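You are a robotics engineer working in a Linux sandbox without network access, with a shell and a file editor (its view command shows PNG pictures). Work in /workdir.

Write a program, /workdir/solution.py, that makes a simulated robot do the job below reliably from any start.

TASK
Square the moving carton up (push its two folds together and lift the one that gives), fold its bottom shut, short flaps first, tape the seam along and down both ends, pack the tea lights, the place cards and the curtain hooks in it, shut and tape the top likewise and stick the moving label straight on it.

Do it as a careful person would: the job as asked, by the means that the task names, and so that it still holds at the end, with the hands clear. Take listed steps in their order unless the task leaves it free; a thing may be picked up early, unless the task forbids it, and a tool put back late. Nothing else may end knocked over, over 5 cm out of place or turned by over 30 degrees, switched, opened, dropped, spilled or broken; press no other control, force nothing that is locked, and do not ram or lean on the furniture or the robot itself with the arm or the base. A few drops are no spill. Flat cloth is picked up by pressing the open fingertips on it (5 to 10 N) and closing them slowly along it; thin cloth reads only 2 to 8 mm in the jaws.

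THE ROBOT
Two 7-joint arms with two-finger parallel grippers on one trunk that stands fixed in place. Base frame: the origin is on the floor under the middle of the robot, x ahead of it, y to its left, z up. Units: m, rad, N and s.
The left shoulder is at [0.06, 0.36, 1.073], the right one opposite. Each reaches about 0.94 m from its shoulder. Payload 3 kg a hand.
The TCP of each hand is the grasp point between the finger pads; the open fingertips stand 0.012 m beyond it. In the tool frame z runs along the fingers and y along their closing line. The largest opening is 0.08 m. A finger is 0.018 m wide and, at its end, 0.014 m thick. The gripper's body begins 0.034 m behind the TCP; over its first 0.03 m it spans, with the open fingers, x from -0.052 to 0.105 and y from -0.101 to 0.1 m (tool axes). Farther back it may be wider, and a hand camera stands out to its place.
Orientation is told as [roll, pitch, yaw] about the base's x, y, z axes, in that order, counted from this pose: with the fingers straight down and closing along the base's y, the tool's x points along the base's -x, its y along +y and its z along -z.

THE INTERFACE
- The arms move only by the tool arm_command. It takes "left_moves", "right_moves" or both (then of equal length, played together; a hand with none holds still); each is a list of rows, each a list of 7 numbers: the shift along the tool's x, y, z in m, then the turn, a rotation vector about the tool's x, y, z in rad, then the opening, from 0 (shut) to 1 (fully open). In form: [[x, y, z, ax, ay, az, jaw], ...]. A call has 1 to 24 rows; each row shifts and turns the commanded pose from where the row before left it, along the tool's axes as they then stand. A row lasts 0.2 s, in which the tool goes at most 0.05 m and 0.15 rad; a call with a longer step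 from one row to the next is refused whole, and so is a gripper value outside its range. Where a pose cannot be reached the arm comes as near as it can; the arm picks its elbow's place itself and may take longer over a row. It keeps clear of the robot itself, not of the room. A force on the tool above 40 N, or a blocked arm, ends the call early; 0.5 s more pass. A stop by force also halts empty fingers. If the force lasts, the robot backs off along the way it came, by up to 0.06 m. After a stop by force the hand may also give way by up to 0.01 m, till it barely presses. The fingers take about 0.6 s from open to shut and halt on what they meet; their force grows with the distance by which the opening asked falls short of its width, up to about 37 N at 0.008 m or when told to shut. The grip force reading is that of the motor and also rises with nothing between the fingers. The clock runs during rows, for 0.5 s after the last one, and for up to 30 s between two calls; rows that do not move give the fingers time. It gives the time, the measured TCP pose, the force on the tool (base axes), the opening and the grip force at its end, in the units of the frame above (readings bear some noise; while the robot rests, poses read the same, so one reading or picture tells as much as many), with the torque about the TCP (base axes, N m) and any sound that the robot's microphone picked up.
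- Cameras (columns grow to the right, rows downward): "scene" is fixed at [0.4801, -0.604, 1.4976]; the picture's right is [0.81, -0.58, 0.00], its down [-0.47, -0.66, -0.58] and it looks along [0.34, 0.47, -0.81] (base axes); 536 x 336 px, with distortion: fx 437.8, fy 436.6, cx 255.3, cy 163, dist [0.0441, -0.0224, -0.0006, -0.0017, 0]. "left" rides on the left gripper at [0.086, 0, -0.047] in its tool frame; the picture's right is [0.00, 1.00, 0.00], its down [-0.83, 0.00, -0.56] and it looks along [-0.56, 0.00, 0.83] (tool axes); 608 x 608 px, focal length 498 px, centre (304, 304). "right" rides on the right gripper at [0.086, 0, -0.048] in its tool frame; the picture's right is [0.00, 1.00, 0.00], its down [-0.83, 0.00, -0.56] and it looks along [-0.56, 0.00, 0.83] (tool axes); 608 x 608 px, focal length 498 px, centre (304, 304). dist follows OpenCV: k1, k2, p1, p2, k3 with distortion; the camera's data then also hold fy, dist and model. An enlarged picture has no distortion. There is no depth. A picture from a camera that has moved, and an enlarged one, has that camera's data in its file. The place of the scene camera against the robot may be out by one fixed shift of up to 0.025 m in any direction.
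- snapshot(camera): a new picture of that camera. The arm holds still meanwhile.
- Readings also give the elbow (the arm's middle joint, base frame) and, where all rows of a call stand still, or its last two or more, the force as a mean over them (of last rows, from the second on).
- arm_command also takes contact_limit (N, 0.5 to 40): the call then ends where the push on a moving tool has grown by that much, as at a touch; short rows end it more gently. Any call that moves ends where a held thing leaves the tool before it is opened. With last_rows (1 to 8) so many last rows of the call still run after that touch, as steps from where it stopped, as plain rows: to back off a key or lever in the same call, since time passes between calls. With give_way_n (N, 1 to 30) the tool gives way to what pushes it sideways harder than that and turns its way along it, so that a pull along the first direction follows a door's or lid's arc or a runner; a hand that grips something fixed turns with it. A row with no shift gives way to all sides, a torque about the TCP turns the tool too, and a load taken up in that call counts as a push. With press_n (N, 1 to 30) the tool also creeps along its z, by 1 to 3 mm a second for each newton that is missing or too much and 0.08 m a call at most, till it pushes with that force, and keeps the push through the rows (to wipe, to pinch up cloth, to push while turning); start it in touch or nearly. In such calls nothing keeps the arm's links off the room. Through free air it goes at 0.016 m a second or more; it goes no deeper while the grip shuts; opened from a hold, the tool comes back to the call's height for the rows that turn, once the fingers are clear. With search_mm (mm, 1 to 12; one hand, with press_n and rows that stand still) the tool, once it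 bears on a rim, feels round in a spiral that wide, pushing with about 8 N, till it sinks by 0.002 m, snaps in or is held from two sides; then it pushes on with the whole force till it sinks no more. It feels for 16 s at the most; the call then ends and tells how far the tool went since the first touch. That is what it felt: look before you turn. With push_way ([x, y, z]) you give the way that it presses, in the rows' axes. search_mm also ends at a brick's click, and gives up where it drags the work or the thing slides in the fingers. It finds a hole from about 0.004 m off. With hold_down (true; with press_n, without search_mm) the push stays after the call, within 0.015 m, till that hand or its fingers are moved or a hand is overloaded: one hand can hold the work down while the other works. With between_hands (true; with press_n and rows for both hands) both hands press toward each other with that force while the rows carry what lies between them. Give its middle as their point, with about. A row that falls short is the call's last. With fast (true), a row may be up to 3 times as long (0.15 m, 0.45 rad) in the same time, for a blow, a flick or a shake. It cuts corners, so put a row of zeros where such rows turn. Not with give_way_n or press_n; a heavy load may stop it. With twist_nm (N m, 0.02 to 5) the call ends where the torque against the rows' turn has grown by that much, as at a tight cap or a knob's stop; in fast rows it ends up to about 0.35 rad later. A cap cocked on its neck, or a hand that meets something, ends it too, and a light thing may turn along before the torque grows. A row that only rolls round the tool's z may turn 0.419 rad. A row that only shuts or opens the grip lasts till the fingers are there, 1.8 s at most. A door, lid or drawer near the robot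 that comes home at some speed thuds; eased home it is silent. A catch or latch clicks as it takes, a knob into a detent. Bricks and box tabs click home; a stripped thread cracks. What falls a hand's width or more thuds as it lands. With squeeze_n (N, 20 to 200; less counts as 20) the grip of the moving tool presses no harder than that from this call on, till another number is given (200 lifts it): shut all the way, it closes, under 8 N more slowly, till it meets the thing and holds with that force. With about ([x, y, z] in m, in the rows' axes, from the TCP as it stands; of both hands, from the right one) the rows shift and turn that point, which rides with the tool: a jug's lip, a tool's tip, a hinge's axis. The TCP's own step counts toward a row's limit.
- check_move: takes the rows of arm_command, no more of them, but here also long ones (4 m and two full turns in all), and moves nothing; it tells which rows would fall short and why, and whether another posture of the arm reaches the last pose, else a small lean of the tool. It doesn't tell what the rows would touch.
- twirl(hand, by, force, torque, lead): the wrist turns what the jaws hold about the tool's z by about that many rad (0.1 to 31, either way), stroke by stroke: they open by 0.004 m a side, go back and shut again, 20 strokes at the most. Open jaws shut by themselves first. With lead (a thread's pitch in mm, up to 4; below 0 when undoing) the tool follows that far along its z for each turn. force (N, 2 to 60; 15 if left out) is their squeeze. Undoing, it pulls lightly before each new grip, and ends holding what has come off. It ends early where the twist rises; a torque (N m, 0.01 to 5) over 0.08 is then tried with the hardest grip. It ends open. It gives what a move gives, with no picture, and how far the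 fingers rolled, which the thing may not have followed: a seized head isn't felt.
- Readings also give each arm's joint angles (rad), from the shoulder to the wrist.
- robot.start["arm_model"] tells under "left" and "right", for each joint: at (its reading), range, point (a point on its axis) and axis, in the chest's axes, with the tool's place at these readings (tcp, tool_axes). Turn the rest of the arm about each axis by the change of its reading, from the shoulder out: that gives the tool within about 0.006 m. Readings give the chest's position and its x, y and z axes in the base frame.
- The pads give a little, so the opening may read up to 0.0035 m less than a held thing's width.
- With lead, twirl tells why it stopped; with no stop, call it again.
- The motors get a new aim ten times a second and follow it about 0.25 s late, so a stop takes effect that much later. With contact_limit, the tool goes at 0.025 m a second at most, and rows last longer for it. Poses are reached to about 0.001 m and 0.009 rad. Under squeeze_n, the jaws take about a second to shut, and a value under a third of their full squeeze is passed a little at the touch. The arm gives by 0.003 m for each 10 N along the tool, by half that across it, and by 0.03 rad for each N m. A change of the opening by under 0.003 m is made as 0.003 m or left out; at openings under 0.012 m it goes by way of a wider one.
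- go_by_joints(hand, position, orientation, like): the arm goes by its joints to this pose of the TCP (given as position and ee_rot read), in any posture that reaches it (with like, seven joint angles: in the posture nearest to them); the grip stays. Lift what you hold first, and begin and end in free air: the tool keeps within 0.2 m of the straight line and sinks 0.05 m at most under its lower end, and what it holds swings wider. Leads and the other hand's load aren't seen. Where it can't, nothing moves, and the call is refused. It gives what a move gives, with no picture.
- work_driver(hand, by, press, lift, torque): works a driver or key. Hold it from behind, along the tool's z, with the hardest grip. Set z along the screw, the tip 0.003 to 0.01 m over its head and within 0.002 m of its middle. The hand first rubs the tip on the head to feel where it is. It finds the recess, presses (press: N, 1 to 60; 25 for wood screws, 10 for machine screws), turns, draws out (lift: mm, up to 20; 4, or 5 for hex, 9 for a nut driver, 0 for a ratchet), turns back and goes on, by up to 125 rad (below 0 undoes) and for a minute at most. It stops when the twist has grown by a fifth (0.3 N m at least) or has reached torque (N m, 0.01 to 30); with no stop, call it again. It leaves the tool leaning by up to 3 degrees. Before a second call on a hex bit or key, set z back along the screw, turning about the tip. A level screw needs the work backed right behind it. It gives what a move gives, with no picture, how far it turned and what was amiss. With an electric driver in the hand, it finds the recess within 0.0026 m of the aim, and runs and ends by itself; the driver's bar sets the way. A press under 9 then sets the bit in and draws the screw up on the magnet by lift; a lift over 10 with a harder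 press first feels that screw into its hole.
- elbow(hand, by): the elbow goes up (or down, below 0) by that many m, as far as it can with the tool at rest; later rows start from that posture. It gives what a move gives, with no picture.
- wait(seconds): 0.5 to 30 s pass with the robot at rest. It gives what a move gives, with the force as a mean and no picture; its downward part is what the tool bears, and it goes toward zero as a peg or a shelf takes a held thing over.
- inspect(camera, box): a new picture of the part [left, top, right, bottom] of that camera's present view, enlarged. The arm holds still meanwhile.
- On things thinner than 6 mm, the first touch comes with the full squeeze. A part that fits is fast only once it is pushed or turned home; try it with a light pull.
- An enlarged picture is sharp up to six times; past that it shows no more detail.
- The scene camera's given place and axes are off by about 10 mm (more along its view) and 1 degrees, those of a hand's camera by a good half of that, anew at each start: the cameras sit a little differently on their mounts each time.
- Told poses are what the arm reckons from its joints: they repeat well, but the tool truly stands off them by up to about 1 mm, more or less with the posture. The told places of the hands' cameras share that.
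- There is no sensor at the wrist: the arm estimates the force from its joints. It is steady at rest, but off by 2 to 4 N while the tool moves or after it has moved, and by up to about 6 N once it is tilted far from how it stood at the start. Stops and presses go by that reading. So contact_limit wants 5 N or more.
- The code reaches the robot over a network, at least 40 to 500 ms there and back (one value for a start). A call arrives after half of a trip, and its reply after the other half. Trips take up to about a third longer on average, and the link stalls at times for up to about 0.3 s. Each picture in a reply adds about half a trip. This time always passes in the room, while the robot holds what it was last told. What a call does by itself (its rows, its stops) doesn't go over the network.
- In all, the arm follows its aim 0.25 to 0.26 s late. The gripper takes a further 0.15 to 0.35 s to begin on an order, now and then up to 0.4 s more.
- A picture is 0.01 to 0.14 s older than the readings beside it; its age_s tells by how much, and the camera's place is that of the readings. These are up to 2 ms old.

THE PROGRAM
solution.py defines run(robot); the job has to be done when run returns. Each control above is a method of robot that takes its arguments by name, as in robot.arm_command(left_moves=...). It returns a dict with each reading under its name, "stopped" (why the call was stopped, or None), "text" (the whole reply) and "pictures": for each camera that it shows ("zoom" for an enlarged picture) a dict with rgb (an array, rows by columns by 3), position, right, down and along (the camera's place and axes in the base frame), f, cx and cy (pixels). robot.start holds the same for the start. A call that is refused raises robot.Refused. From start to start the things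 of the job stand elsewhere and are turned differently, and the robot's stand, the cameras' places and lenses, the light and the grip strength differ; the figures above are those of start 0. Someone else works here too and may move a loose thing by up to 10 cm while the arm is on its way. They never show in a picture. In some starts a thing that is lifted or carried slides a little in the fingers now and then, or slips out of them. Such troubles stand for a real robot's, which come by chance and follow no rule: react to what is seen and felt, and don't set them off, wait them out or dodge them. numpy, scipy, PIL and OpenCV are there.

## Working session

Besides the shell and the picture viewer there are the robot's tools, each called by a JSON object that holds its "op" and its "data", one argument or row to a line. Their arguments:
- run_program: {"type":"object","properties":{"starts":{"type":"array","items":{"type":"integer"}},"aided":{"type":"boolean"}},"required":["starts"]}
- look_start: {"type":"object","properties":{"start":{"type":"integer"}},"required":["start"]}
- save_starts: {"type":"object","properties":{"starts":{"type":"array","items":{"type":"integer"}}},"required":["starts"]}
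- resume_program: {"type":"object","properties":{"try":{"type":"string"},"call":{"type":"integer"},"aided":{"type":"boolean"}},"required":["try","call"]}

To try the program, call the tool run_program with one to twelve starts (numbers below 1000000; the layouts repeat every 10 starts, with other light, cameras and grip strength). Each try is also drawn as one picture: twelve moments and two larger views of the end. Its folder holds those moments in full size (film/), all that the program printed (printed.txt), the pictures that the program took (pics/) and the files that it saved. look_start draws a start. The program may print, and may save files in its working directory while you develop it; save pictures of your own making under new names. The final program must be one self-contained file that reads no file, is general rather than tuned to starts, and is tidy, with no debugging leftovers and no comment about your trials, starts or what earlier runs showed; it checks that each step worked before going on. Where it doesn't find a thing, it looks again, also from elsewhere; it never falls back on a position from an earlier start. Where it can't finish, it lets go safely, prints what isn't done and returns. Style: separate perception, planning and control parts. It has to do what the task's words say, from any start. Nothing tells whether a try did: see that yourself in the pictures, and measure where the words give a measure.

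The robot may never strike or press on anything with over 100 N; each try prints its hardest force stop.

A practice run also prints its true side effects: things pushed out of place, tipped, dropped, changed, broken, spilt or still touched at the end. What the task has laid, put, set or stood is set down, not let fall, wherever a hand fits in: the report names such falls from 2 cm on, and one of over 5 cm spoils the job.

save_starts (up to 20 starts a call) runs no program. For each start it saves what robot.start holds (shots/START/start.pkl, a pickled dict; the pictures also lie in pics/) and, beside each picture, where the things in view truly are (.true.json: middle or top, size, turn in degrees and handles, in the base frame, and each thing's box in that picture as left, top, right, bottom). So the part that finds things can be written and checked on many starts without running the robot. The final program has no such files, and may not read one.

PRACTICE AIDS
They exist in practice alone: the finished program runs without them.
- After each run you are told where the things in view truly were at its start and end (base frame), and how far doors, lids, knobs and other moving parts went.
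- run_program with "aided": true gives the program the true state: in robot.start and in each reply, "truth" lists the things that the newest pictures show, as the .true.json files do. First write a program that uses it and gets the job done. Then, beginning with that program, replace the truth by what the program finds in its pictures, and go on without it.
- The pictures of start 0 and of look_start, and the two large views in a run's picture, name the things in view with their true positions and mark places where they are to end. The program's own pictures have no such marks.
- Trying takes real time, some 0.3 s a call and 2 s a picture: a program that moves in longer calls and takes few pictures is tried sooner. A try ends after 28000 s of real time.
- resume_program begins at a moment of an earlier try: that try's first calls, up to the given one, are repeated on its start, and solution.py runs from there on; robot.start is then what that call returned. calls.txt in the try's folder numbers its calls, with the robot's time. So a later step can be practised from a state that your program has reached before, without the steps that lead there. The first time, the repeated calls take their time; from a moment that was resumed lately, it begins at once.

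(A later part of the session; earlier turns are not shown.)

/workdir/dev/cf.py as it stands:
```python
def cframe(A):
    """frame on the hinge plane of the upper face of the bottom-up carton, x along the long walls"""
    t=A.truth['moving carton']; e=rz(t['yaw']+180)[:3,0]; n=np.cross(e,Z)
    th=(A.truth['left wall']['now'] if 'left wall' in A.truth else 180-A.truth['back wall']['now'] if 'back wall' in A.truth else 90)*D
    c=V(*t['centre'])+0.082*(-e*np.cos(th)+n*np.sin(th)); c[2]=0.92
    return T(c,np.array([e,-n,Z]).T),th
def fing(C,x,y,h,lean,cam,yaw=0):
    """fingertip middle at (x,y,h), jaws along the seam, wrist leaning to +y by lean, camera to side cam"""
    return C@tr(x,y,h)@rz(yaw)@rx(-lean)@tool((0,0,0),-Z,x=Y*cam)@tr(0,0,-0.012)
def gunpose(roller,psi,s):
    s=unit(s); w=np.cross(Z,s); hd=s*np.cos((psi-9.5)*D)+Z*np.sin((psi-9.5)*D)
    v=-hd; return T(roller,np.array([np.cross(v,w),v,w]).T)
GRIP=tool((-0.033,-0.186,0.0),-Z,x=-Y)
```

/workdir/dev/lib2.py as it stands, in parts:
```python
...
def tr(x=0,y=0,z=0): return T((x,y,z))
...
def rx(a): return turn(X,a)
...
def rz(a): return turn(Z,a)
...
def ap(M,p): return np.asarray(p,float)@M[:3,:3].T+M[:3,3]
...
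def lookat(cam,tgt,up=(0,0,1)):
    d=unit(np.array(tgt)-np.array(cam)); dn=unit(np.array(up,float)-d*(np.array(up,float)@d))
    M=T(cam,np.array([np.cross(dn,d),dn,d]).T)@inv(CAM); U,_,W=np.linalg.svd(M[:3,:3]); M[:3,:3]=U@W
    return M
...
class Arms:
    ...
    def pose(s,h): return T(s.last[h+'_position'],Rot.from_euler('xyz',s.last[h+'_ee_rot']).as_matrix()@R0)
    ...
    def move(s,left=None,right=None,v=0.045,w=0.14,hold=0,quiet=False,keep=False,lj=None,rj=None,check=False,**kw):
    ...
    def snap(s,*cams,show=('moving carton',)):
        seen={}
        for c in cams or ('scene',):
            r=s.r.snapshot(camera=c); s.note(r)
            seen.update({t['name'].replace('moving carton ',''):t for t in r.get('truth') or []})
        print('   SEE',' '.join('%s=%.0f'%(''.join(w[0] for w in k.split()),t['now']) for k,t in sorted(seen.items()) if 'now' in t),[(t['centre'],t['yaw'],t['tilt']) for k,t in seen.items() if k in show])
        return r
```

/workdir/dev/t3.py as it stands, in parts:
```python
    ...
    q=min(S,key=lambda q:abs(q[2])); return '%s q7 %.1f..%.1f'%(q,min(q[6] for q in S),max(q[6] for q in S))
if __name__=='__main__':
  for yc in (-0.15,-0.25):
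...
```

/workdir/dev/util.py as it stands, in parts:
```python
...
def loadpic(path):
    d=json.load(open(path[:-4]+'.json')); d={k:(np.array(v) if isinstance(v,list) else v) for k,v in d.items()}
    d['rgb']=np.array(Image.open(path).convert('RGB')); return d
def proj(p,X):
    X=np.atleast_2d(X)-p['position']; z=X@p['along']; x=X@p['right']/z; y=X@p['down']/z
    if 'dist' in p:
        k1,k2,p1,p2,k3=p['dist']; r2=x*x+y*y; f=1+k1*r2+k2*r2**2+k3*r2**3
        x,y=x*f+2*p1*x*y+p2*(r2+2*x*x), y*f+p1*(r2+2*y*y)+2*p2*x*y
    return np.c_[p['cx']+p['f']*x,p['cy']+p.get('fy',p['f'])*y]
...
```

View /workdir/v/a.png

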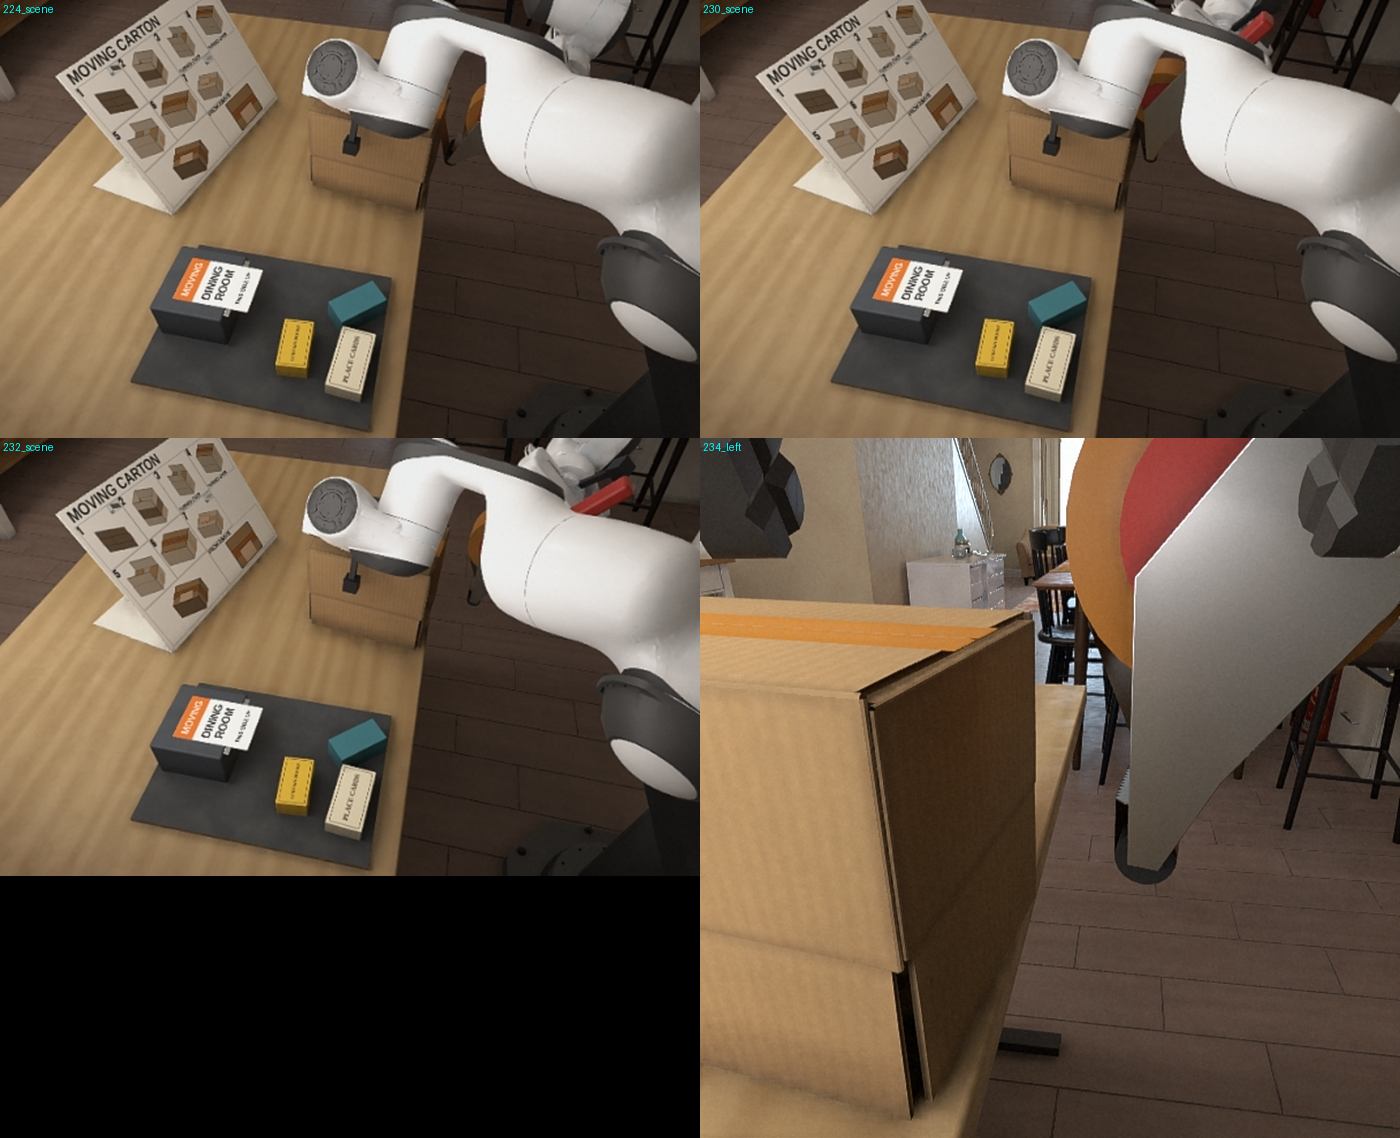

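```bash
cd /workdir && cat > dev/e3.py <<'EOF'
def run(robot):
    A=Arms(robot); A.snap('left')
    C,th=cframe(A); s=-C[:3,0]
    gp=lambda x,h,psi: gunpose(ap(C,(x,0,h)),psi,s)@GRIP
    A.move(right=gp(-0.108,0.012,35),v=0.005,hold=2)
    A.move(right=[gp(-0.122,0.012,35),gp(-0.132,0.003,35),gp(-0.132,-0.008,35)],v=0.005,hold=2,keep=True)
    for x,h in ((-0.127,-0.008),(-0.125,-0.008),(-0.123,-0.008),(-0.122,-0.03),(-0.121,-0.05),(-0.12,-0.065)):
        A.move(right=gp(x,h,35),v=0.005,hold=2,keep=True)
    A.snap('scene')
    for x,psi in ((-0.121,45),(-0.122,52),(-0.124,58),(-0.127,64),(-0.131,70),(-0.135,76)):
        A.move(right=gp(x,-0.065,psi),v=0.005,hold=2,keep=True)
    A.snap('scene')
    for x in (-0.145,-0.155,-0.17): A.move(right=gp(x,-0.065,70),v=0.01,hold=2,keep=True)
    A.move(left=[tr(0,0,0.05)@A.pose('left'),lookat((0.46,0.0,0.98),(0.53,-0.23,0.87))],lj=1,quiet=True); A.snap('left')
EOF
cat dev/lib2.py dev/cf.py dev/e3.py > solution.py
```

```text
(no output)
```

{"op": "resume_program", "data": {
  "try": "runs/037_start10",
  "call": 172,
  "aided": true
}}

```text
start 10: the program ran to its end; ended at 292 s after 22 calls; force stops 0; side effects: tape gun is still touched; picture: runs/038_start10/film.png
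truly, at the start (base frame, m): moving carton middle [0.738, -0.127, 0.742], turned -94.0 degrees; tea lights middle [0.657, 0.07, 0.77], turned -7.0 degrees; moving carton inside top [0.693, -0.124, 0.823], turned -94.0 degrees; place cards middle [0.636, 0.19, 0.764], turned -93.0 degrees; curtain hooks middle [0.721, 0.186, 0.766], turned -84.0 degrees; moving label middle [0.851, 0.138, 0.824], turned -89.0 degrees; moving carton back bottom flap middle [0.637, -0.281, 0.751], turned to 0.0 degrees (shut 90.0, open 0.0); moving carton back wall middle [0.728, -0.286, 0.751], turned to 178.0 degrees (shut 90.0, open 0.0); moving carton front bottom flap middle [0.647, -0.121, 0.742], turned to 0.0 degrees (shut 90.0, open 0.0); black felt board middle [0.771, 0.147, 0.744], turned -89.0 degrees; moving carton back top flap middle [0.819, -0.292, 0.751], turned to 0.0 degrees (shut 90.0, open 0.0); moving carton left bottom flap middle [0.652, -0.091, 0.748], turned to 0.0 degrees (shut 90.0, open 0.0); moving carton left wall middle [0.74, -0.097, 0.748], turned to 2.0 degrees (shut 90.0, open 0.0); red tape gun middle [0.749, -0.506, 0.769], turned -11.0 degrees; moving carton front top flap middle [0.829, -0.132, 0.742], turned to 0.0 degrees (shut 90.0, open 0.0); moving carton left top flap middle [0.827, -0.102, 0.748], turned to 0.0 degrees (shut 90.0, open 0.0)
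truly, at the end (base frame, m): moving carton middle [0.678, -0.172, 0.871], turned 172.0 degrees; tea lights middle [0.643, 0.1, 0.77], turned 42.0 degrees; moving carton inside top [0.667, -0.253, 0.916], turned 172.0 degrees; place cards middle [0.635, 0.191, 0.764], turned -93.0 degrees; curtain hooks middle [0.721, 0.186, 0.766], turned -84.0 degrees; moving label middle [0.851, 0.138, 0.824], turned -89.0 degrees; red tape gun middle [0.459, -0.222, 1.001], turned -9.0 degrees; moving carton right wall middle [0.556, -0.238, 0.871], turned to 89.8 degrees (shut 90.0, open 0.0); moving carton right bottom flap middle [0.597, -0.244, 0.918], turned to 90.0 degrees (shut 90.0, open 0.0); moving carton front bottom flap middle [0.673, -0.212, 0.922], turned to 90.3 degrees (shut 90.0, open 0.0); moving carton right top flap middle [0.556, -0.238, 0.784], turned to -0.0 degrees (shut 90.0, open 0.0); moving carton back bottom flap middle [0.662, -0.294, 0.922], turned to 90.1 degrees (shut 90.0, open 0.0); moving carton front top flap middle [0.678, -0.171, 0.78], turned to -1.3 degrees (shut 90.0, open 0.0); moving carton left bottom flap middle [0.738, -0.262, 0.918], turned to 90.0 degrees (shut 90.0, open 0.0); moving carton left wall middle [0.778, -0.268, 0.871], turned to 89.8 degrees (shut 90.0, open 0.0); moving carton left top flap middle [0.778, -0.268, 0.784], turned to -0.0 degrees (shut 90.0, open 0.0)
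truly, parts that move: moving carton back bottom flap turns from 90 (shut) to 0 (open) degrees: 0 at the start, 0 to 90.3 on the way, 90.1 at the end; moving carton back wall turns from 90 (shut) to 0 (open) degrees: 178 at the start, 178 to 178 on the way, 178 at the end; moving carton front bottom flap turns from 90 (shut) to 0 (open) degrees: 0 at the start, 0 to 90.3 on the way, 90.3 at the end; moving carton back top flap turns from 90 (shut) to 0 (open) degrees: 0 at the start, 0 to 0 on the way, 0 at the end; moving carton left bottom flap turns from 90 (shut) to 0 (open) degrees: 0 at the start, 0 to 90 on the way, 90 at the end; moving carton left wall turns from 90 (shut) to 0 (open) degrees: 2 at the start, 2 to 89.8 on the way, 89.8 at the end; moving carton front top flap turns from 90 (shut) to 0 (open) degrees: 0 at the start, -1.3 to 0 on the way, -1.3 at the end; moving carton left top flap turns from 90 (shut) to 0 (open) degrees: 0 at the start, 0 to 0 on the way, -0 at the end
   SEE bbf=90 fbf=90 ftf=-1 rbf=90 rtf=-0 rw=90 [([0.664, -0.169, 0.871], 172.0, 90)]
   NOTE ['heard: rip']
261 r [ 0.393 -0.214  1.042] e [0 0 1] 0.8° F [3.8, -1.7, 3.4] T [0.12, -1.02, 0.7] g 0.0221
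264 r [ 0.369 -0.21   1.021] e [ 0  0 -1] 0.8° F [2.5, 1.2, -2.2] T [0.01, 0.16, 0.5] g 0.0219
265 r [ 0.374 -0.211  1.022] e [0 0 0] 0.8° F [1.2, 1.0, -4.8] T [0.26, 0.13, 0.33] g 0.0219
266 r [ 0.376 -0.211  1.021] e [-1  0 -1] 1.1° F [0.6, 0.8, -4.6] T [0.23, 0.34, 0.36] g 0.0219
   NOTE ['heard: rip']
268 r [ 0.377 -0.211  1.022] e [-1  0  0] 1.5° F [-1.2, 0.4, -4.6] T [0.3, 0.53, 0.34] g 0.0219
   NOTE ['heard: rip']
270 r [ 0.378 -0.212  1.   ] e [-1  0  0] 1.5° F [-3.8, 2.0, -2.9] T [0.18, 0.51, 0.36] g 0.0219
272 r [ 0.379 -0.211  0.979] e [-1  0 -1] 1.3° F [0.5, 2.8, -2.8] T [0.22, 0.62, 0.58] g 0.0219
273 r [ 0.379 -0.212  0.964] e [-2  0 -1] 1.2° F [0.6, 0.9, -2.0] T [0.14, 0.6, 0.73] g 0.0219
   SEE bbf=90 fbf=90 ftf=-1 rbf=90 rtf=-0 rw=90 [([0.666, -0.17, 0.871], 172.0, 90)]
276 r [ 0.401 -0.214  0.989] e [-1  0 -1] 0.9° F [-1.3, 1.9, -4.7] T [0.42, 0.25, 0.09] g 0.0219
278 r [ 0.417 -0.217  1.004] e [-1  0 -1] 0.3° F [1.7, -0.7, -5.7] T [0.4, 0.14, 0.48] g 0.0219
280 r [ 0.431 -0.219  1.015] e [ 0  1 -1] 0.5° F [-1.5, -0.1, -1.6] T [0.12, 0.17, 0.28] g 0.0219
281 r [ 0.445 -0.221  1.025] e [-1  0 -1] 0.8° F [-2.1, 0.3, -2.7] T [0.35, 0.25, 0.51] g 0.0219
283 r [ 0.458 -0.222  1.033] e [-2  1 -1] 0.8° F [-3.4, 0.6, -1.0] T [0.39, 0.39, 0.55] g 0.0219
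285 r [ 0.473 -0.225  1.039] e [-2  1  0] 0.6° F [-2.2, 1.0, 0.3] T [0.23, 0.2, 0.44] g 0.0219
   SEE fbf=90 ftf=-1 ltf=-0 rbf=90 rtf=-0 rw=90 [([0.678, -0.172, 0.871], 172.0, 90)]
287 r [ 0.447 -0.221  1.032] e [ 0  0 -1] 0.9° F [2.0, -0.2, -2.2] T [0.08, 0.15, 0.5] g 0.0219
288 r [ 0.436 -0.22   1.032] e [ 0  0 -1] 0.9° F [2.8, -1.4, -1.4] T [0.12, 0.12, 0.52] g 0.0219
290 r [ 0.422 -0.218  1.032] e [ 0  0 -1] 0.9° F [4.3, 1.8, -3.2] T [0.22, -0.11, 0.63] g 0.0219
292 l [ 0.488 -0.094  0.979] e [-1  0 -5] 0.2° F [-1.3, -2.6, 1.4] T [0.23, -0.09, -0.09] g 0.08
   SEE bbf=90 fbf=90 ftf=-1 ltf=-0 rbf=90 rtf=-0 rw=90 [([0.678, -0.172, 0.871], 172.0, 90)]
```

```bash
cd /workdir && python3 dev/show.py 700 2 last -2 -1; sed -n 172,195p runs/038_start10/calls.txt | tr '\n' ';'
```

```text
/workdir/runs/038_start10 (1400, 700)
172 259.3 s arm_command;173 259.4 s snapshot;174 261.2 s arm_command;175 264.0 s arm_command;176 265.2 s arm_command;177 266.4 s arm_command;178 267.6 s arm_command;179 269.6 s arm_command;180 271.6 s arm_command;181 273.3 s arm_command;182 273.4 s snapshot;183 275.9 s arm_command;184 277.8 s arm_command;185 279.6 s arm_command;186 281.4 s arm_command;187 283.2 s arm_command;188 285.0 s arm_command;189 285.1 s snapshot;190 286.7 s arm_command;191 288.1 s arm_command;192 289.5 s arm_command;193 291.9 s arm_command;194 292.0 s snapshot;
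```

View /workdir/v/a.png

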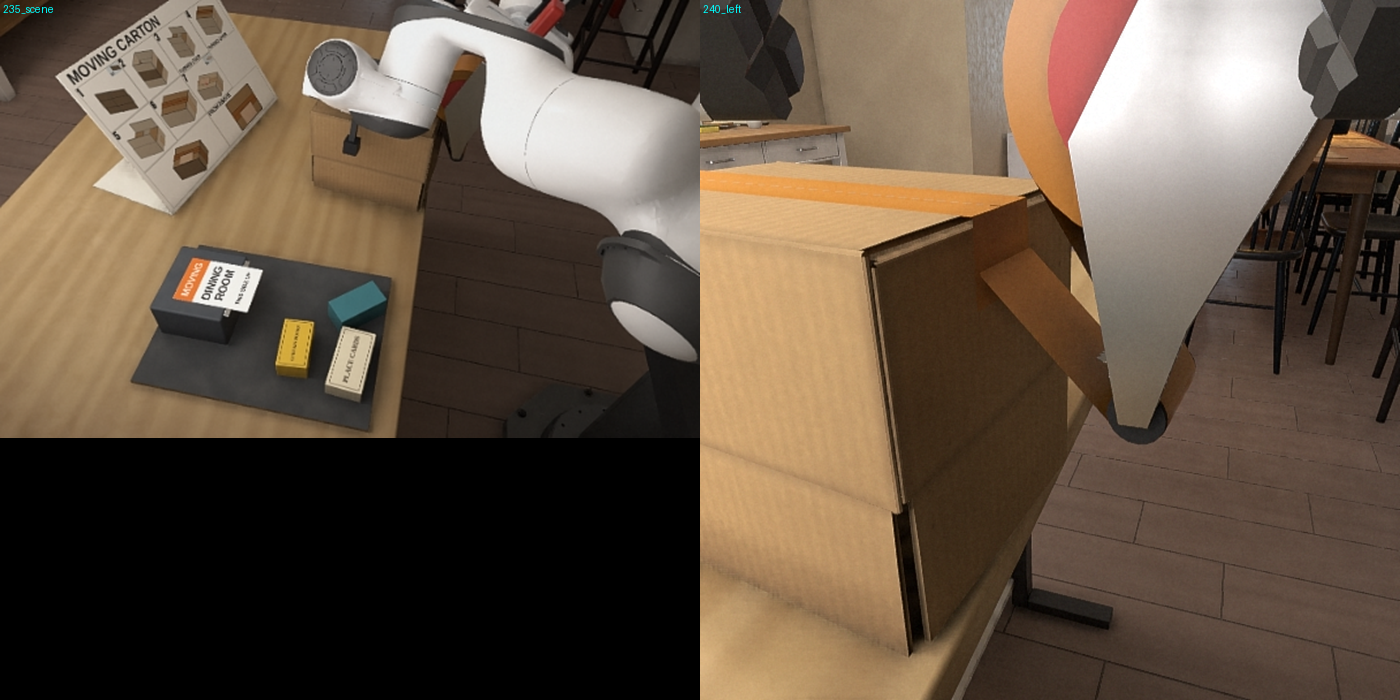

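```bash
cd /workdir && cat > dev/t4.py <<'EOF'
exec(open('dev/lib2.py').read()); exec(open('dev/cf.py').read()); exec(open('dev/util.py').read())
def plane(p,M,u0,u1,v0,v1,res=0.0004):
    us=np.arange(u0,u1,res); vs=np.arange(v1,v0,-res); U,W=np.meshgrid(us,vs)
    uv=proj(p,ap(M,np.c_[U.ravel(),W.ravel(),0*U.ravel()])).astype(np.float32)-0.5
    im=cv2.remap(p['rgb'],uv[:,0].reshape(U.shape),uv[:,1].reshape(U.shape),cv2.INTER_CUBIC)
    for u in np.arange(np.ceil(u0/.02)*.02,u1,.02):
        c=int((u-u0)/res); im[:,c]=im[:,c]*.5+[0,120,120]; cv2.putText(im,'%.0f'%(u*1000),(c,12),0,.4,(0,255,255))
    for v in np.arange(np.ceil(v0/.02)*.02,v1,.02):
        r=min(int((v1-v)/res),len(im)-1); im[r]=im[r]*.5+[0,120,120]; cv2.putText(im,'%.0f'%(v*1000),(0,r),0,.4,(0,255,255))
    return im
if __name__=='__main__':
    p=loadpic('runs/038_start10/pics/240_left.png')
    C=tr(0.6526,-0.2502,0.92)@rz(-8)
    ims=[plane(p,C@tr(0,y,0)@rx(90),-0.26,-0.06,-0.11,0.12) for y in (0.029,0.024)]
    Image.fromarray(np.hstack(ims)).save('v/a.png')
EOF
python3 dev/t4.py
```

```text
(no output)
```

View /workdir/v/a.png

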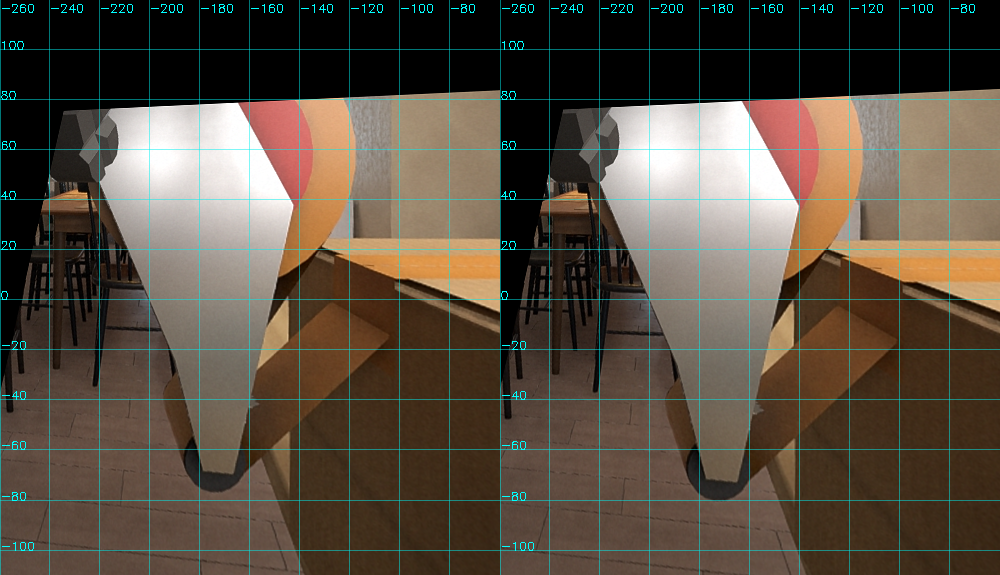

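```bash
cd /workdir && cat > dev/e3.py <<'EOF'
def run(robot):
    A=Arms(robot); A.snap('left')
    C,th=cframe(A); s=-C[:3,0]
    gp=lambda x,h,psi: gunpose(ap(C,(x,0,h)),psi,s)@GRIP
    A.move(left=tr(0,0,-0.009)@A.pose('left'),v=0.005,hold=2)
    for x,h in ((-0.121,-0.065),(-0.119,-0.065),(-0.119,-0.075),(-0.119,-0.05)):
        A.move(right=gp(x,h,35),v=0.005,hold=2)
    A.snap('left'); C,th=cframe(A)
    for x,psi in ((-0.122,45),(-0.122,55),(-0.122,60),(-0.123,65),(-0.124,70)):
        A.move(right=gp(x,-0.045,psi),v=0.005,hold=2,keep=True)
    A.snap('left'); C,th=cframe(A)
    for x in (-0.16,-0.18,-0.20,-0.22,-0.24): A.move(right=gp(x,-0.045,35),v=0.01,hold=2,keep=True)
    A.move(left=[tr(0,0,0.05)@A.pose('left'),lookat((0.46,0.0,0.98),(0.53,-0.23,0.87))],lj=1,quiet=True); A.snap('left')
    A.move(left=lookat((0.72,0.0,1.05),(0.68,-0.25,0.9)),quiet=True); A.snap('left')
EOF
cat dev/lib2.py dev/cf.py dev/e3.py > solution.py
```

```text
(no output)
```

{"op": "resume_program", "data": {
  "try": "runs/038_start10",
  "call": 182,
  "aided": true
}}

```text
start 10: the program ran to its end; ended at 304 s after 22 calls; force stops 0; side effects: tape gun is still touched; picture: runs/039_start10/film.png
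truly, at the start (base frame, m): moving carton middle [0.738, -0.127, 0.742], turned -94.0 degrees; tea lights middle [0.657, 0.07, 0.77], turned -7.0 degrees; moving carton inside top [0.693, -0.124, 0.823], turned -94.0 degrees; place cards middle [0.636, 0.19, 0.764], turned -93.0 degrees; curtain hooks middle [0.721, 0.186, 0.766], turned -84.0 degrees; moving label middle [0.851, 0.138, 0.824], turned -89.0 degrees; moving carton back bottom flap middle [0.637, -0.281, 0.751], turned to 0.0 degrees (shut 90.0, open 0.0); moving carton back wall middle [0.728, -0.286, 0.751], turned to 178.0 degrees (shut 90.0, open 0.0); moving carton front bottom flap middle [0.647, -0.121, 0.742], turned to 0.0 degrees (shut 90.0, open 0.0); black felt board middle [0.771, 0.147, 0.744], turned -89.0 degrees; moving carton back top flap middle [0.819, -0.292, 0.751], turned to 0.0 degrees (shut 90.0, open 0.0); moving carton left bottom flap middle [0.652, -0.091, 0.748], turned to 0.0 degrees (shut 90.0, open 0.0); moving carton left wall middle [0.74, -0.097, 0.748], turned to 2.0 degrees (shut 90.0, open 0.0); red tape gun middle [0.749, -0.506, 0.769], turned -11.0 degrees; moving carton front top flap middle [0.829, -0.132, 0.742], turned to 0.0 degrees (shut 90.0, open 0.0); moving carton left top flap middle [0.827, -0.102, 0.748], turned to 0.0 degrees (shut 90.0, open 0.0)
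truly, at the end (base frame, m): moving carton middle [0.666, -0.17, 0.871], turned 172.0 degrees; tea lights middle [0.643, 0.1, 0.77], turned 42.0 degrees; moving carton inside top [0.655, -0.251, 0.916], turned 172.0 degrees; place cards middle [0.635, 0.191, 0.764], turned -93.0 degrees; curtain hooks middle [0.721, 0.186, 0.766], turned -84.0 degrees; moving label middle [0.851, 0.138, 0.824], turned -89.0 degrees; red tape gun middle [0.374, -0.21, 0.977], turned -7.0 degrees; moving carton front bottom flap middle [0.66, -0.21, 0.922], turned to 90.3 degrees (shut 90.0, open 0.0); moving carton left bottom flap middle [0.725, -0.261, 0.918], turned to 90.0 degrees (shut 90.0, open 0.0); moving carton right bottom flap middle [0.584, -0.242, 0.918], turned to 90.0 degrees (shut 90.0, open 0.0); moving carton back bottom flap middle [0.649, -0.292, 0.922], turned to 90.0 degrees (shut 90.0, open 0.0); moving carton right wall middle [0.544, -0.236, 0.871], turned to 89.8 degrees (shut 90.0, open 0.0); moving carton left wall middle [0.765, -0.266, 0.871], turned to 89.8 degrees (shut 90.0, open 0.0); moving carton front top flap middle [0.666, -0.169, 0.78], turned to -1.2 degrees (shut 90.0, open 0.0); moving carton right top flap middle [0.544, -0.236, 0.784], turned to -0.0 degrees (shut 90.0, open 0.0); moving carton back wall middle [0.644, -0.332, 0.871], turned to 90.2 degrees (shut 90.0, open 0.0)
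truly, parts that move: moving carton back bottom flap turns from 90 (shut) to 0 (open) degrees: 0 at the start, 0 to 90.3 on the way, 90 at the end; moving carton back wall turns from 90 (shut) to 0 (open) degrees: 178 at the start, 90.2 to 178 on the way, 90.2 at the end; moving carton front bottom flap turns from 90 (shut) to 0 (open) degrees: 0 at the start, 0 to 90.3 on the way, 90.3 at the end; moving carton back top flap turns from 90 (shut) to 0 (open) degrees: 0 at the start, 0 to 0 on the way, 0 at the end; moving carton left bottom flap turns from 90 (shut) to 0 (open) degrees: 0 at the start, 0 to 90 on the way, 90 at the end; moving carton left wall turns from 90 (shut) to 0 (open) degrees: 2 at the start, 2 to 89.8 on the way, 89.8 at the end; moving carton front top flap turns from 90 (shut) to 0 (open) degrees: 0 at the start, -1.2 to 0 on the way, -1.2 at the end; moving carton left top flap turns from 90 (shut) to 0 (open) degrees: 0 at the start, 0 to 0 on the way, 0 at the end
   SEE bbf=90 fbf=90 ftf=-1 rbf=90 rtf=-0 rw=90 [([0.666, -0.17, 0.871], 172.0, 90)]
275 l [ 0.687 -0.234  0.938] e [2 1 9] 0.5° F [0.3, -1.3, 23.5] T [0.28, 0.08, -0.13] g 0.0
276 r [ 0.382 -0.213  0.965] e [-1  0  0] 0.5° F [-3.0, 0.6, -3.4] T [0.4, 0.9, 0.58] g 0.0226
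277 r [ 0.384 -0.213  0.965] e [0 0 0] 0.2° F [-3.2, 1.3, -3.6] T [0.36, 0.73, 0.45] g 0.023
279 r [ 0.385 -0.214  0.955] e [ 1 -1  0] 0.2° F [-6.5, 1.9, -3.3] T [0.36, 0.92, 0.27] g 0.0232
281 r [ 0.385 -0.213  0.98 ] e [1 0 0] 0.3° F [-0.3, -1.1, -6.9] T [0.67, 0.55, 0.74] g 0.0232
   SEE bbf=90 fbf=90 ftf=-1 rbf=90 rtf=-0 rw=90 [([0.666, -0.17, 0.871], 172.0, 90)]
284 r [ 0.404 -0.216  1.01 ] e [1 0 0] 1.2° F [1.1, 0.5, -4.7] T [0.38, 0.08, 0.36] g 0.0232
286 r [ 0.428 -0.22   1.031] e [0 0 0] 1.2° F [0.9, 0.6, -2.6] T [0.14, 0.12, 0.27] g 0.0227
   NOTE ['heard: snap']
288 r [ 0.441 -0.221  1.04 ] e [-1  0  1] 0.9° F [-2.2, 1.2, -1.8] T [0.18, 0.38, 0.3] g 0.0227
290 r [ 0.454 -0.223  1.048] e [-1  1  2] 0.5° F [-1.1, 1.9, -3.9] T [0.23, 0.58, 0.4] g 0.0227
291 r [ 0.468 -0.225  1.055] e [-1  1  2] 0.5° F [-2.8, 0.2, -2.8] T [0.42, 0.66, 0.6] g 0.0227
   SEE bbf=90 fbf=90 ftf=-1 rbf=90 rtf=-0 rw=90 [([0.666, -0.17, 0.871], 172.0, 90)]
296 r [ 0.344 -0.207  0.984] e [ 1  0 -1] 0.9° F [3.1, 1.6, -3.7] T [0.35, 0.16, 0.54] g 0.0222
297 r [ 0.327 -0.205  0.983] e [ 3  0 -2] 1.3° F [2.7, 4.1, -2.2] T [0.19, 0.14, 0.35] g 0.0221
298 r [ 0.327 -0.205  0.983] e [23 -3 -2] 1.3° F [2.6, 4.0, -2.0] T [0.17, 0.14, 0.33] g 0.0221
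299 r [ 0.325 -0.205  0.982] e [41 -6 -3] 1.3° F [2.0, 2.7, -2.4] T [0.25, 0.07, 0.41] g 0.0221
299 r [ 0.325 -0.205  0.982] e [60 -9 -3] 0.9° F [1.8, 2.0, -2.5] T [0.17, 0.18, 0.33] g 0.0221
302 l [ 0.487 -0.094  0.972] e [ -2   0 -12] 0.5° F [-0.6, 0.2, -1.3] T [0.01, 0.03, -0.12] g 0.08
   SEE bbf=90 bw=90 fbf=90 ftf=-1 rbf=90 rtf=-0 rw=90 [([0.666, -0.17, 0.871], 172.0, 90)]
   SEE bbf=90 bw=90 fbf=90 ftf=-1 lbf=90 lw=90 rbf=90 rtf=-0 rw=90 [([0.666, -0.17, 0.871], 172.0, 90)]
```

```bash
cd /workdir && python3 dev/show.py 700 2 last -2 -1; sed -n 182,205p runs/039_start10/calls.txt | tr '\n' ';'
```

```text
/workdir/runs/039_start10 (1400, 700)
182 273.4 s snapshot;183 273.5 s snapshot;184 275.0 s arm_command;185 276.2 s arm_command;186 277.4 s arm_command;187 279.0 s arm_command;188 281.0 s arm_command;189 281.0 s snapshot;190 283.7 s arm_command;191 286.1 s arm_command;192 287.9 s arm_command;193 289.7 s arm_command;194 291.4 s arm_command;195 291.5 s snapshot;196 295.6 s arm_command;197 297.0 s arm_command;198 297.8 s arm_command;199 298.6 s arm_command;200 299.4 s arm_command;201 301.8 s arm_command;202 301.9 s snapshot;203 303.7 s arm_command;204 303.8 s snapshot;
```

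View /workdir/v/a.png

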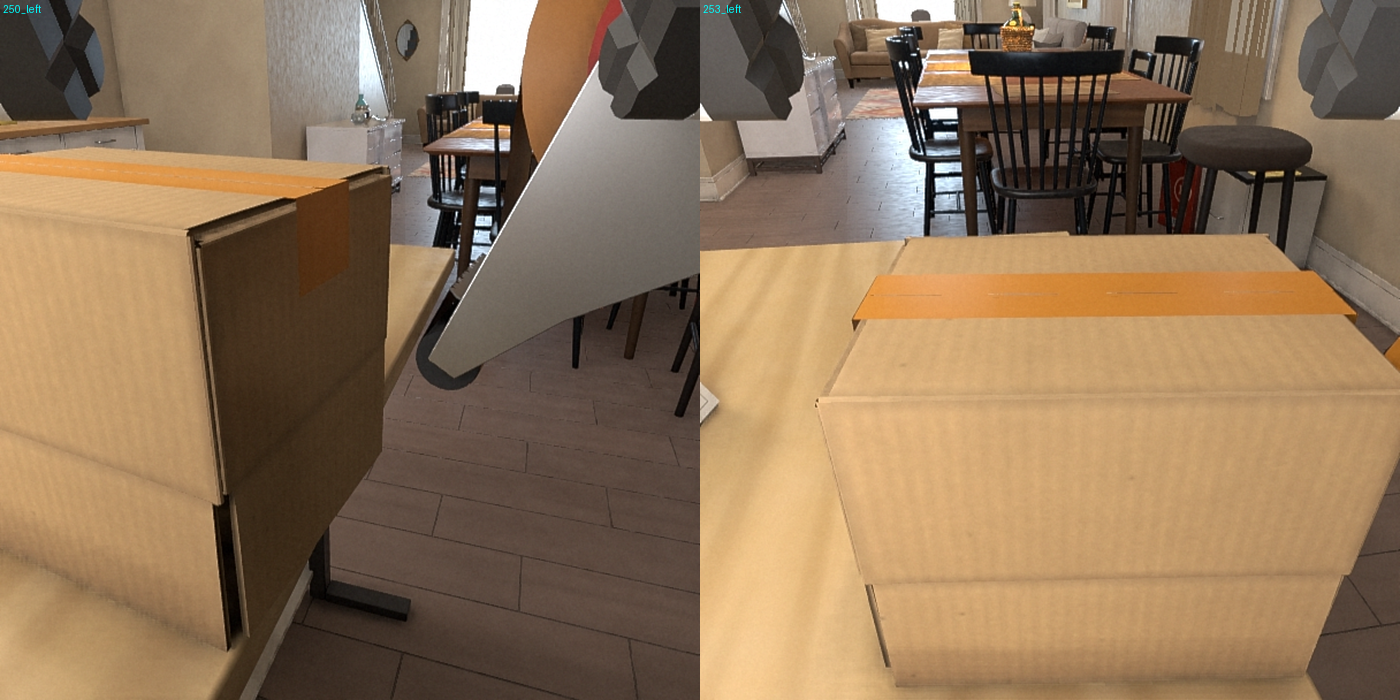

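```bash
cd /workdir && cat > dev/lay.py <<'EOF'
import json,glob,numpy as np,pickle
def truth(k):
    out={}
    for f in glob.glob('/workdir/shots/%d/pics/*.true.json'%k):
        d=json.load(open(f))
        for t in (d if isinstance(d,list) else d.get('things',d)): out[t['name']]=t
    return out
def corners(t):
    a=np.radians(t['yaw']); R=np.array([[np.cos(a),-np.sin(a)],[np.sin(a),np.cos(a)]])
    return np.array([t['centre'][:2]+R@np.array([i*t['size'][0]/2,j*t['size'][1]/2]) for i in(-1,1) for j in(-1,1)])
if __name__=='__main__':
  for k in range(10):
    T=truth(k+10); T.update(truth(k)); s=pickle.load(open('/workdir/shots/%d/start.pkl'%k,'rb'))
    line='%d chest %s '%(k,np.round(s['chest position'],3))
    for n in ('moving carton','black felt board','tea lights','place cards','curtain hooks','moving label','red tape gun','carton leaflet'):
        if n in T:
            t=T[n]; c=corners(t); line+='\n    %-14s (%.3f,%.3f) %4.0f  x %.3f..%.3f y %.3f..%.3f'%(n[-14:],*t['centre'][:2],t['yaw'],c[:,0].min(),c[:,0].max(),c[:,1].min(),c[:,1].max())
    print(line)
EOF
python3 dev/lay.py
```

```text
0 chest [-0.     0.     1.073] 
    moving carton  (0.738,-0.127)  -94  x 0.680..0.796 y -0.240..-0.014
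    ack felt board (0.771,0.147)  -89  x 0.594..0.948 y 0.014..0.280
    tea lights     (0.657,0.070)   -7  x 0.614..0.700 y 0.044..0.096
    place cards    (0.636,0.190)  -93  x 0.608..0.664 y 0.141..0.239
    curtain hooks  (0.721,0.186)  -84  x 0.695..0.747 y 0.146..0.226
    moving label   (0.851,0.138)  -89  x 0.793..0.909 y 0.099..0.177
    red tape gun   (0.749,-0.506)  -11  x 0.586..0.912 y -0.597..-0.415
1 chest [-0.     0.     1.073] 
    moving carton  (0.736,-0.140)  -93  x 0.680..0.792 y -0.252..-0.028
    ack felt board (0.783,0.133)  -88  x 0.604..0.962 y -0.003..0.269
    tea lights     (0.671,0.053)   -6  x 0.628..0.714 y 0.028..0.078
    place cards    (0.647,0.172)  -92  x 0.619..0.675 y 0.124..0.220
    curtain hooks  (0.732,0.171)  -83  x 0.705..0.759 y 0.131..0.211
    moving label   (0.864,0.126)  -88  x 0.806..0.922 y 0.086..0.166
2 chest [-0.    -0.     1.073] 
    moving carton  (0.755,-0.230)  -90  x 0.705..0.805 y -0.340..-0.120
    ack felt board (0.765,0.045)  -90  x 0.590..0.940 y -0.085..0.175
    tea lights     (0.650,-0.030)   -8  x 0.606..0.694 y -0.057..-0.003
    place cards    (0.630,0.090)  -94  x 0.601..0.659 y 0.041..0.139
    curtain hooks  (0.715,0.085)  -85  x 0.689..0.741 y 0.046..0.124
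    moving label   (0.845,0.035)  -90  x 0.788..0.902 y -0.003..0.073
3 chest [-0.    -0.     1.073] 
    moving carton  (0.714,-0.177)  -83  x 0.650..0.778 y -0.292..-0.062
    ack felt board (0.784,0.145)  -94  x 0.600..0.968 y 0.003..0.287
    tea lights     (0.664,0.078)  -12  x 0.620..0.708 y 0.049..0.107
    place cards    (0.652,0.200)  -98  x 0.620..0.684 y 0.149..0.251
    curtain hooks  (0.736,0.189)  -89  x 0.713..0.759 y 0.151..0.227
    moving label   (0.863,0.131)  -94  x 0.803..0.923 y 0.089..0.173
4 chest [-0.     0.     1.073] 
    moving carton  (0.796,-0.275)  -94  x 0.738..0.854 y -0.388..-0.162
    ack felt board (0.812,-0.001)  -85  x 0.626..0.998 y -0.146..0.144
    tea lights     (0.705,-0.087)   -3  x 0.663..0.747 y -0.110..-0.064
    place cards    (0.674,0.031)  -89  x 0.647..0.701 y -0.017..0.079
    curtain hooks  (0.759,0.034)  -80  x 0.730..0.788 y -0.007..0.075
    moving label   (0.893,-0.003)  -85  x 0.833..0.953 y -0.046..0.040
5 chest [0.    0.    1.073] 
    moving carton  (0.721,-0.081)  -79  x 0.650..0.792 y -0.199..0.037
    ack felt board (0.792,0.194)  -87  x 0.610..0.974 y 0.055..0.333
    tea lights     (0.681,0.113)   -5  x 0.638..0.724 y 0.089..0.137
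    place cards    (0.655,0.232)  -91  x 0.628..0.682 y 0.184..0.280
    curtain hooks  (0.740,0.231)  -82  x 0.712..0.768 y 0.191..0.271
    moving label   (0.872,0.188)  -87  x 0.813..0.931 y 0.147..0.229
6 chest [0.    0.    1.073] 
    moving carton  (0.717,-0.151)  -67  x 0.628..0.806 y -0.272..-0.030
    ack felt board (0.779,0.138)  -87  x 0.597..0.961 y -0.001..0.277
    tea lights     (0.668,0.057)   -5  x 0.625..0.711 y 0.033..0.081
    place cards    (0.642,0.176)  -91  x 0.615..0.669 y 0.128..0.224
    curtain hooks  (0.727,0.175)  -82  x 0.699..0.755 y 0.135..0.215
    moving label   (0.859,0.132)  -87  x 0.800..0.918 y 0.091..0.173
7 chest [0.    0.    1.073] 
    moving carton  (0.733,-0.237)  -98  x 0.668..0.798 y -0.353..-0.121
    ack felt board (0.770,0.049)  -86  x 0.586..0.954 y -0.093..0.191
    tea lights     (0.660,-0.034)   -4  x 0.618..0.702 y -0.058..-0.010
    place cards    (0.632,0.085)  -90  x 0.606..0.658 y 0.038..0.133
    curtain hooks  (0.718,0.085)  -81  x 0.690..0.746 y 0.044..0.126
    moving label   (0.851,0.044)  -86  x 0.791..0.911 y 0.002..0.086
    red tape gun   (0.749,-0.611)   22  x 0.583..0.915 y -0.726..-0.496
8 chest [0.    0.    1.073] 
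    moving carton  (0.710,-0.218)  -95  x 0.650..0.770 y -0.332..-0.104
    ack felt board (0.749,0.097)  -89  x 0.572..0.926 y -0.036..0.230
    tea lights     (0.635,0.021)   -7  x 0.592..0.678 y -0.005..0.047
    place cards    (0.614,0.141)  -93  x 0.586..0.642 y 0.092..0.190
    curtain hooks  (0.699,0.137)  -84  x 0.673..0.725 y 0.097..0.177
    moving label   (0.830,0.088)  -89  x 0.772..0.888 y 0.049..0.127
    red tape gun   (0.766,-0.577)   -6  x 0.607..0.925 y -0.655..-0.499
9 chest [0.    0.    1.073] 
    moving carton  (0.725,-0.131)  -89  x 0.673..0.777 y -0.242..-0.020
    ack felt board (0.768,0.135)  -87  x 0.586..0.950 y -0.004..0.274
    tea lights     (0.657,0.054)   -5  x 0.614..0.700 y 0.030..0.078
    place cards    (0.631,0.172)  -91  x 0.604..0.658 y 0.124..0.220
    curtain hooks  (0.716,0.172)  -82  x 0.688..0.744 y 0.132..0.212
    moving label   (0.848,0.129)  -87  x 0.789..0.907 y 0.088..0.170
    red tape gun   (0.770,-0.477)   13  x 0.606..0.934 y -0.572..-0.382
```

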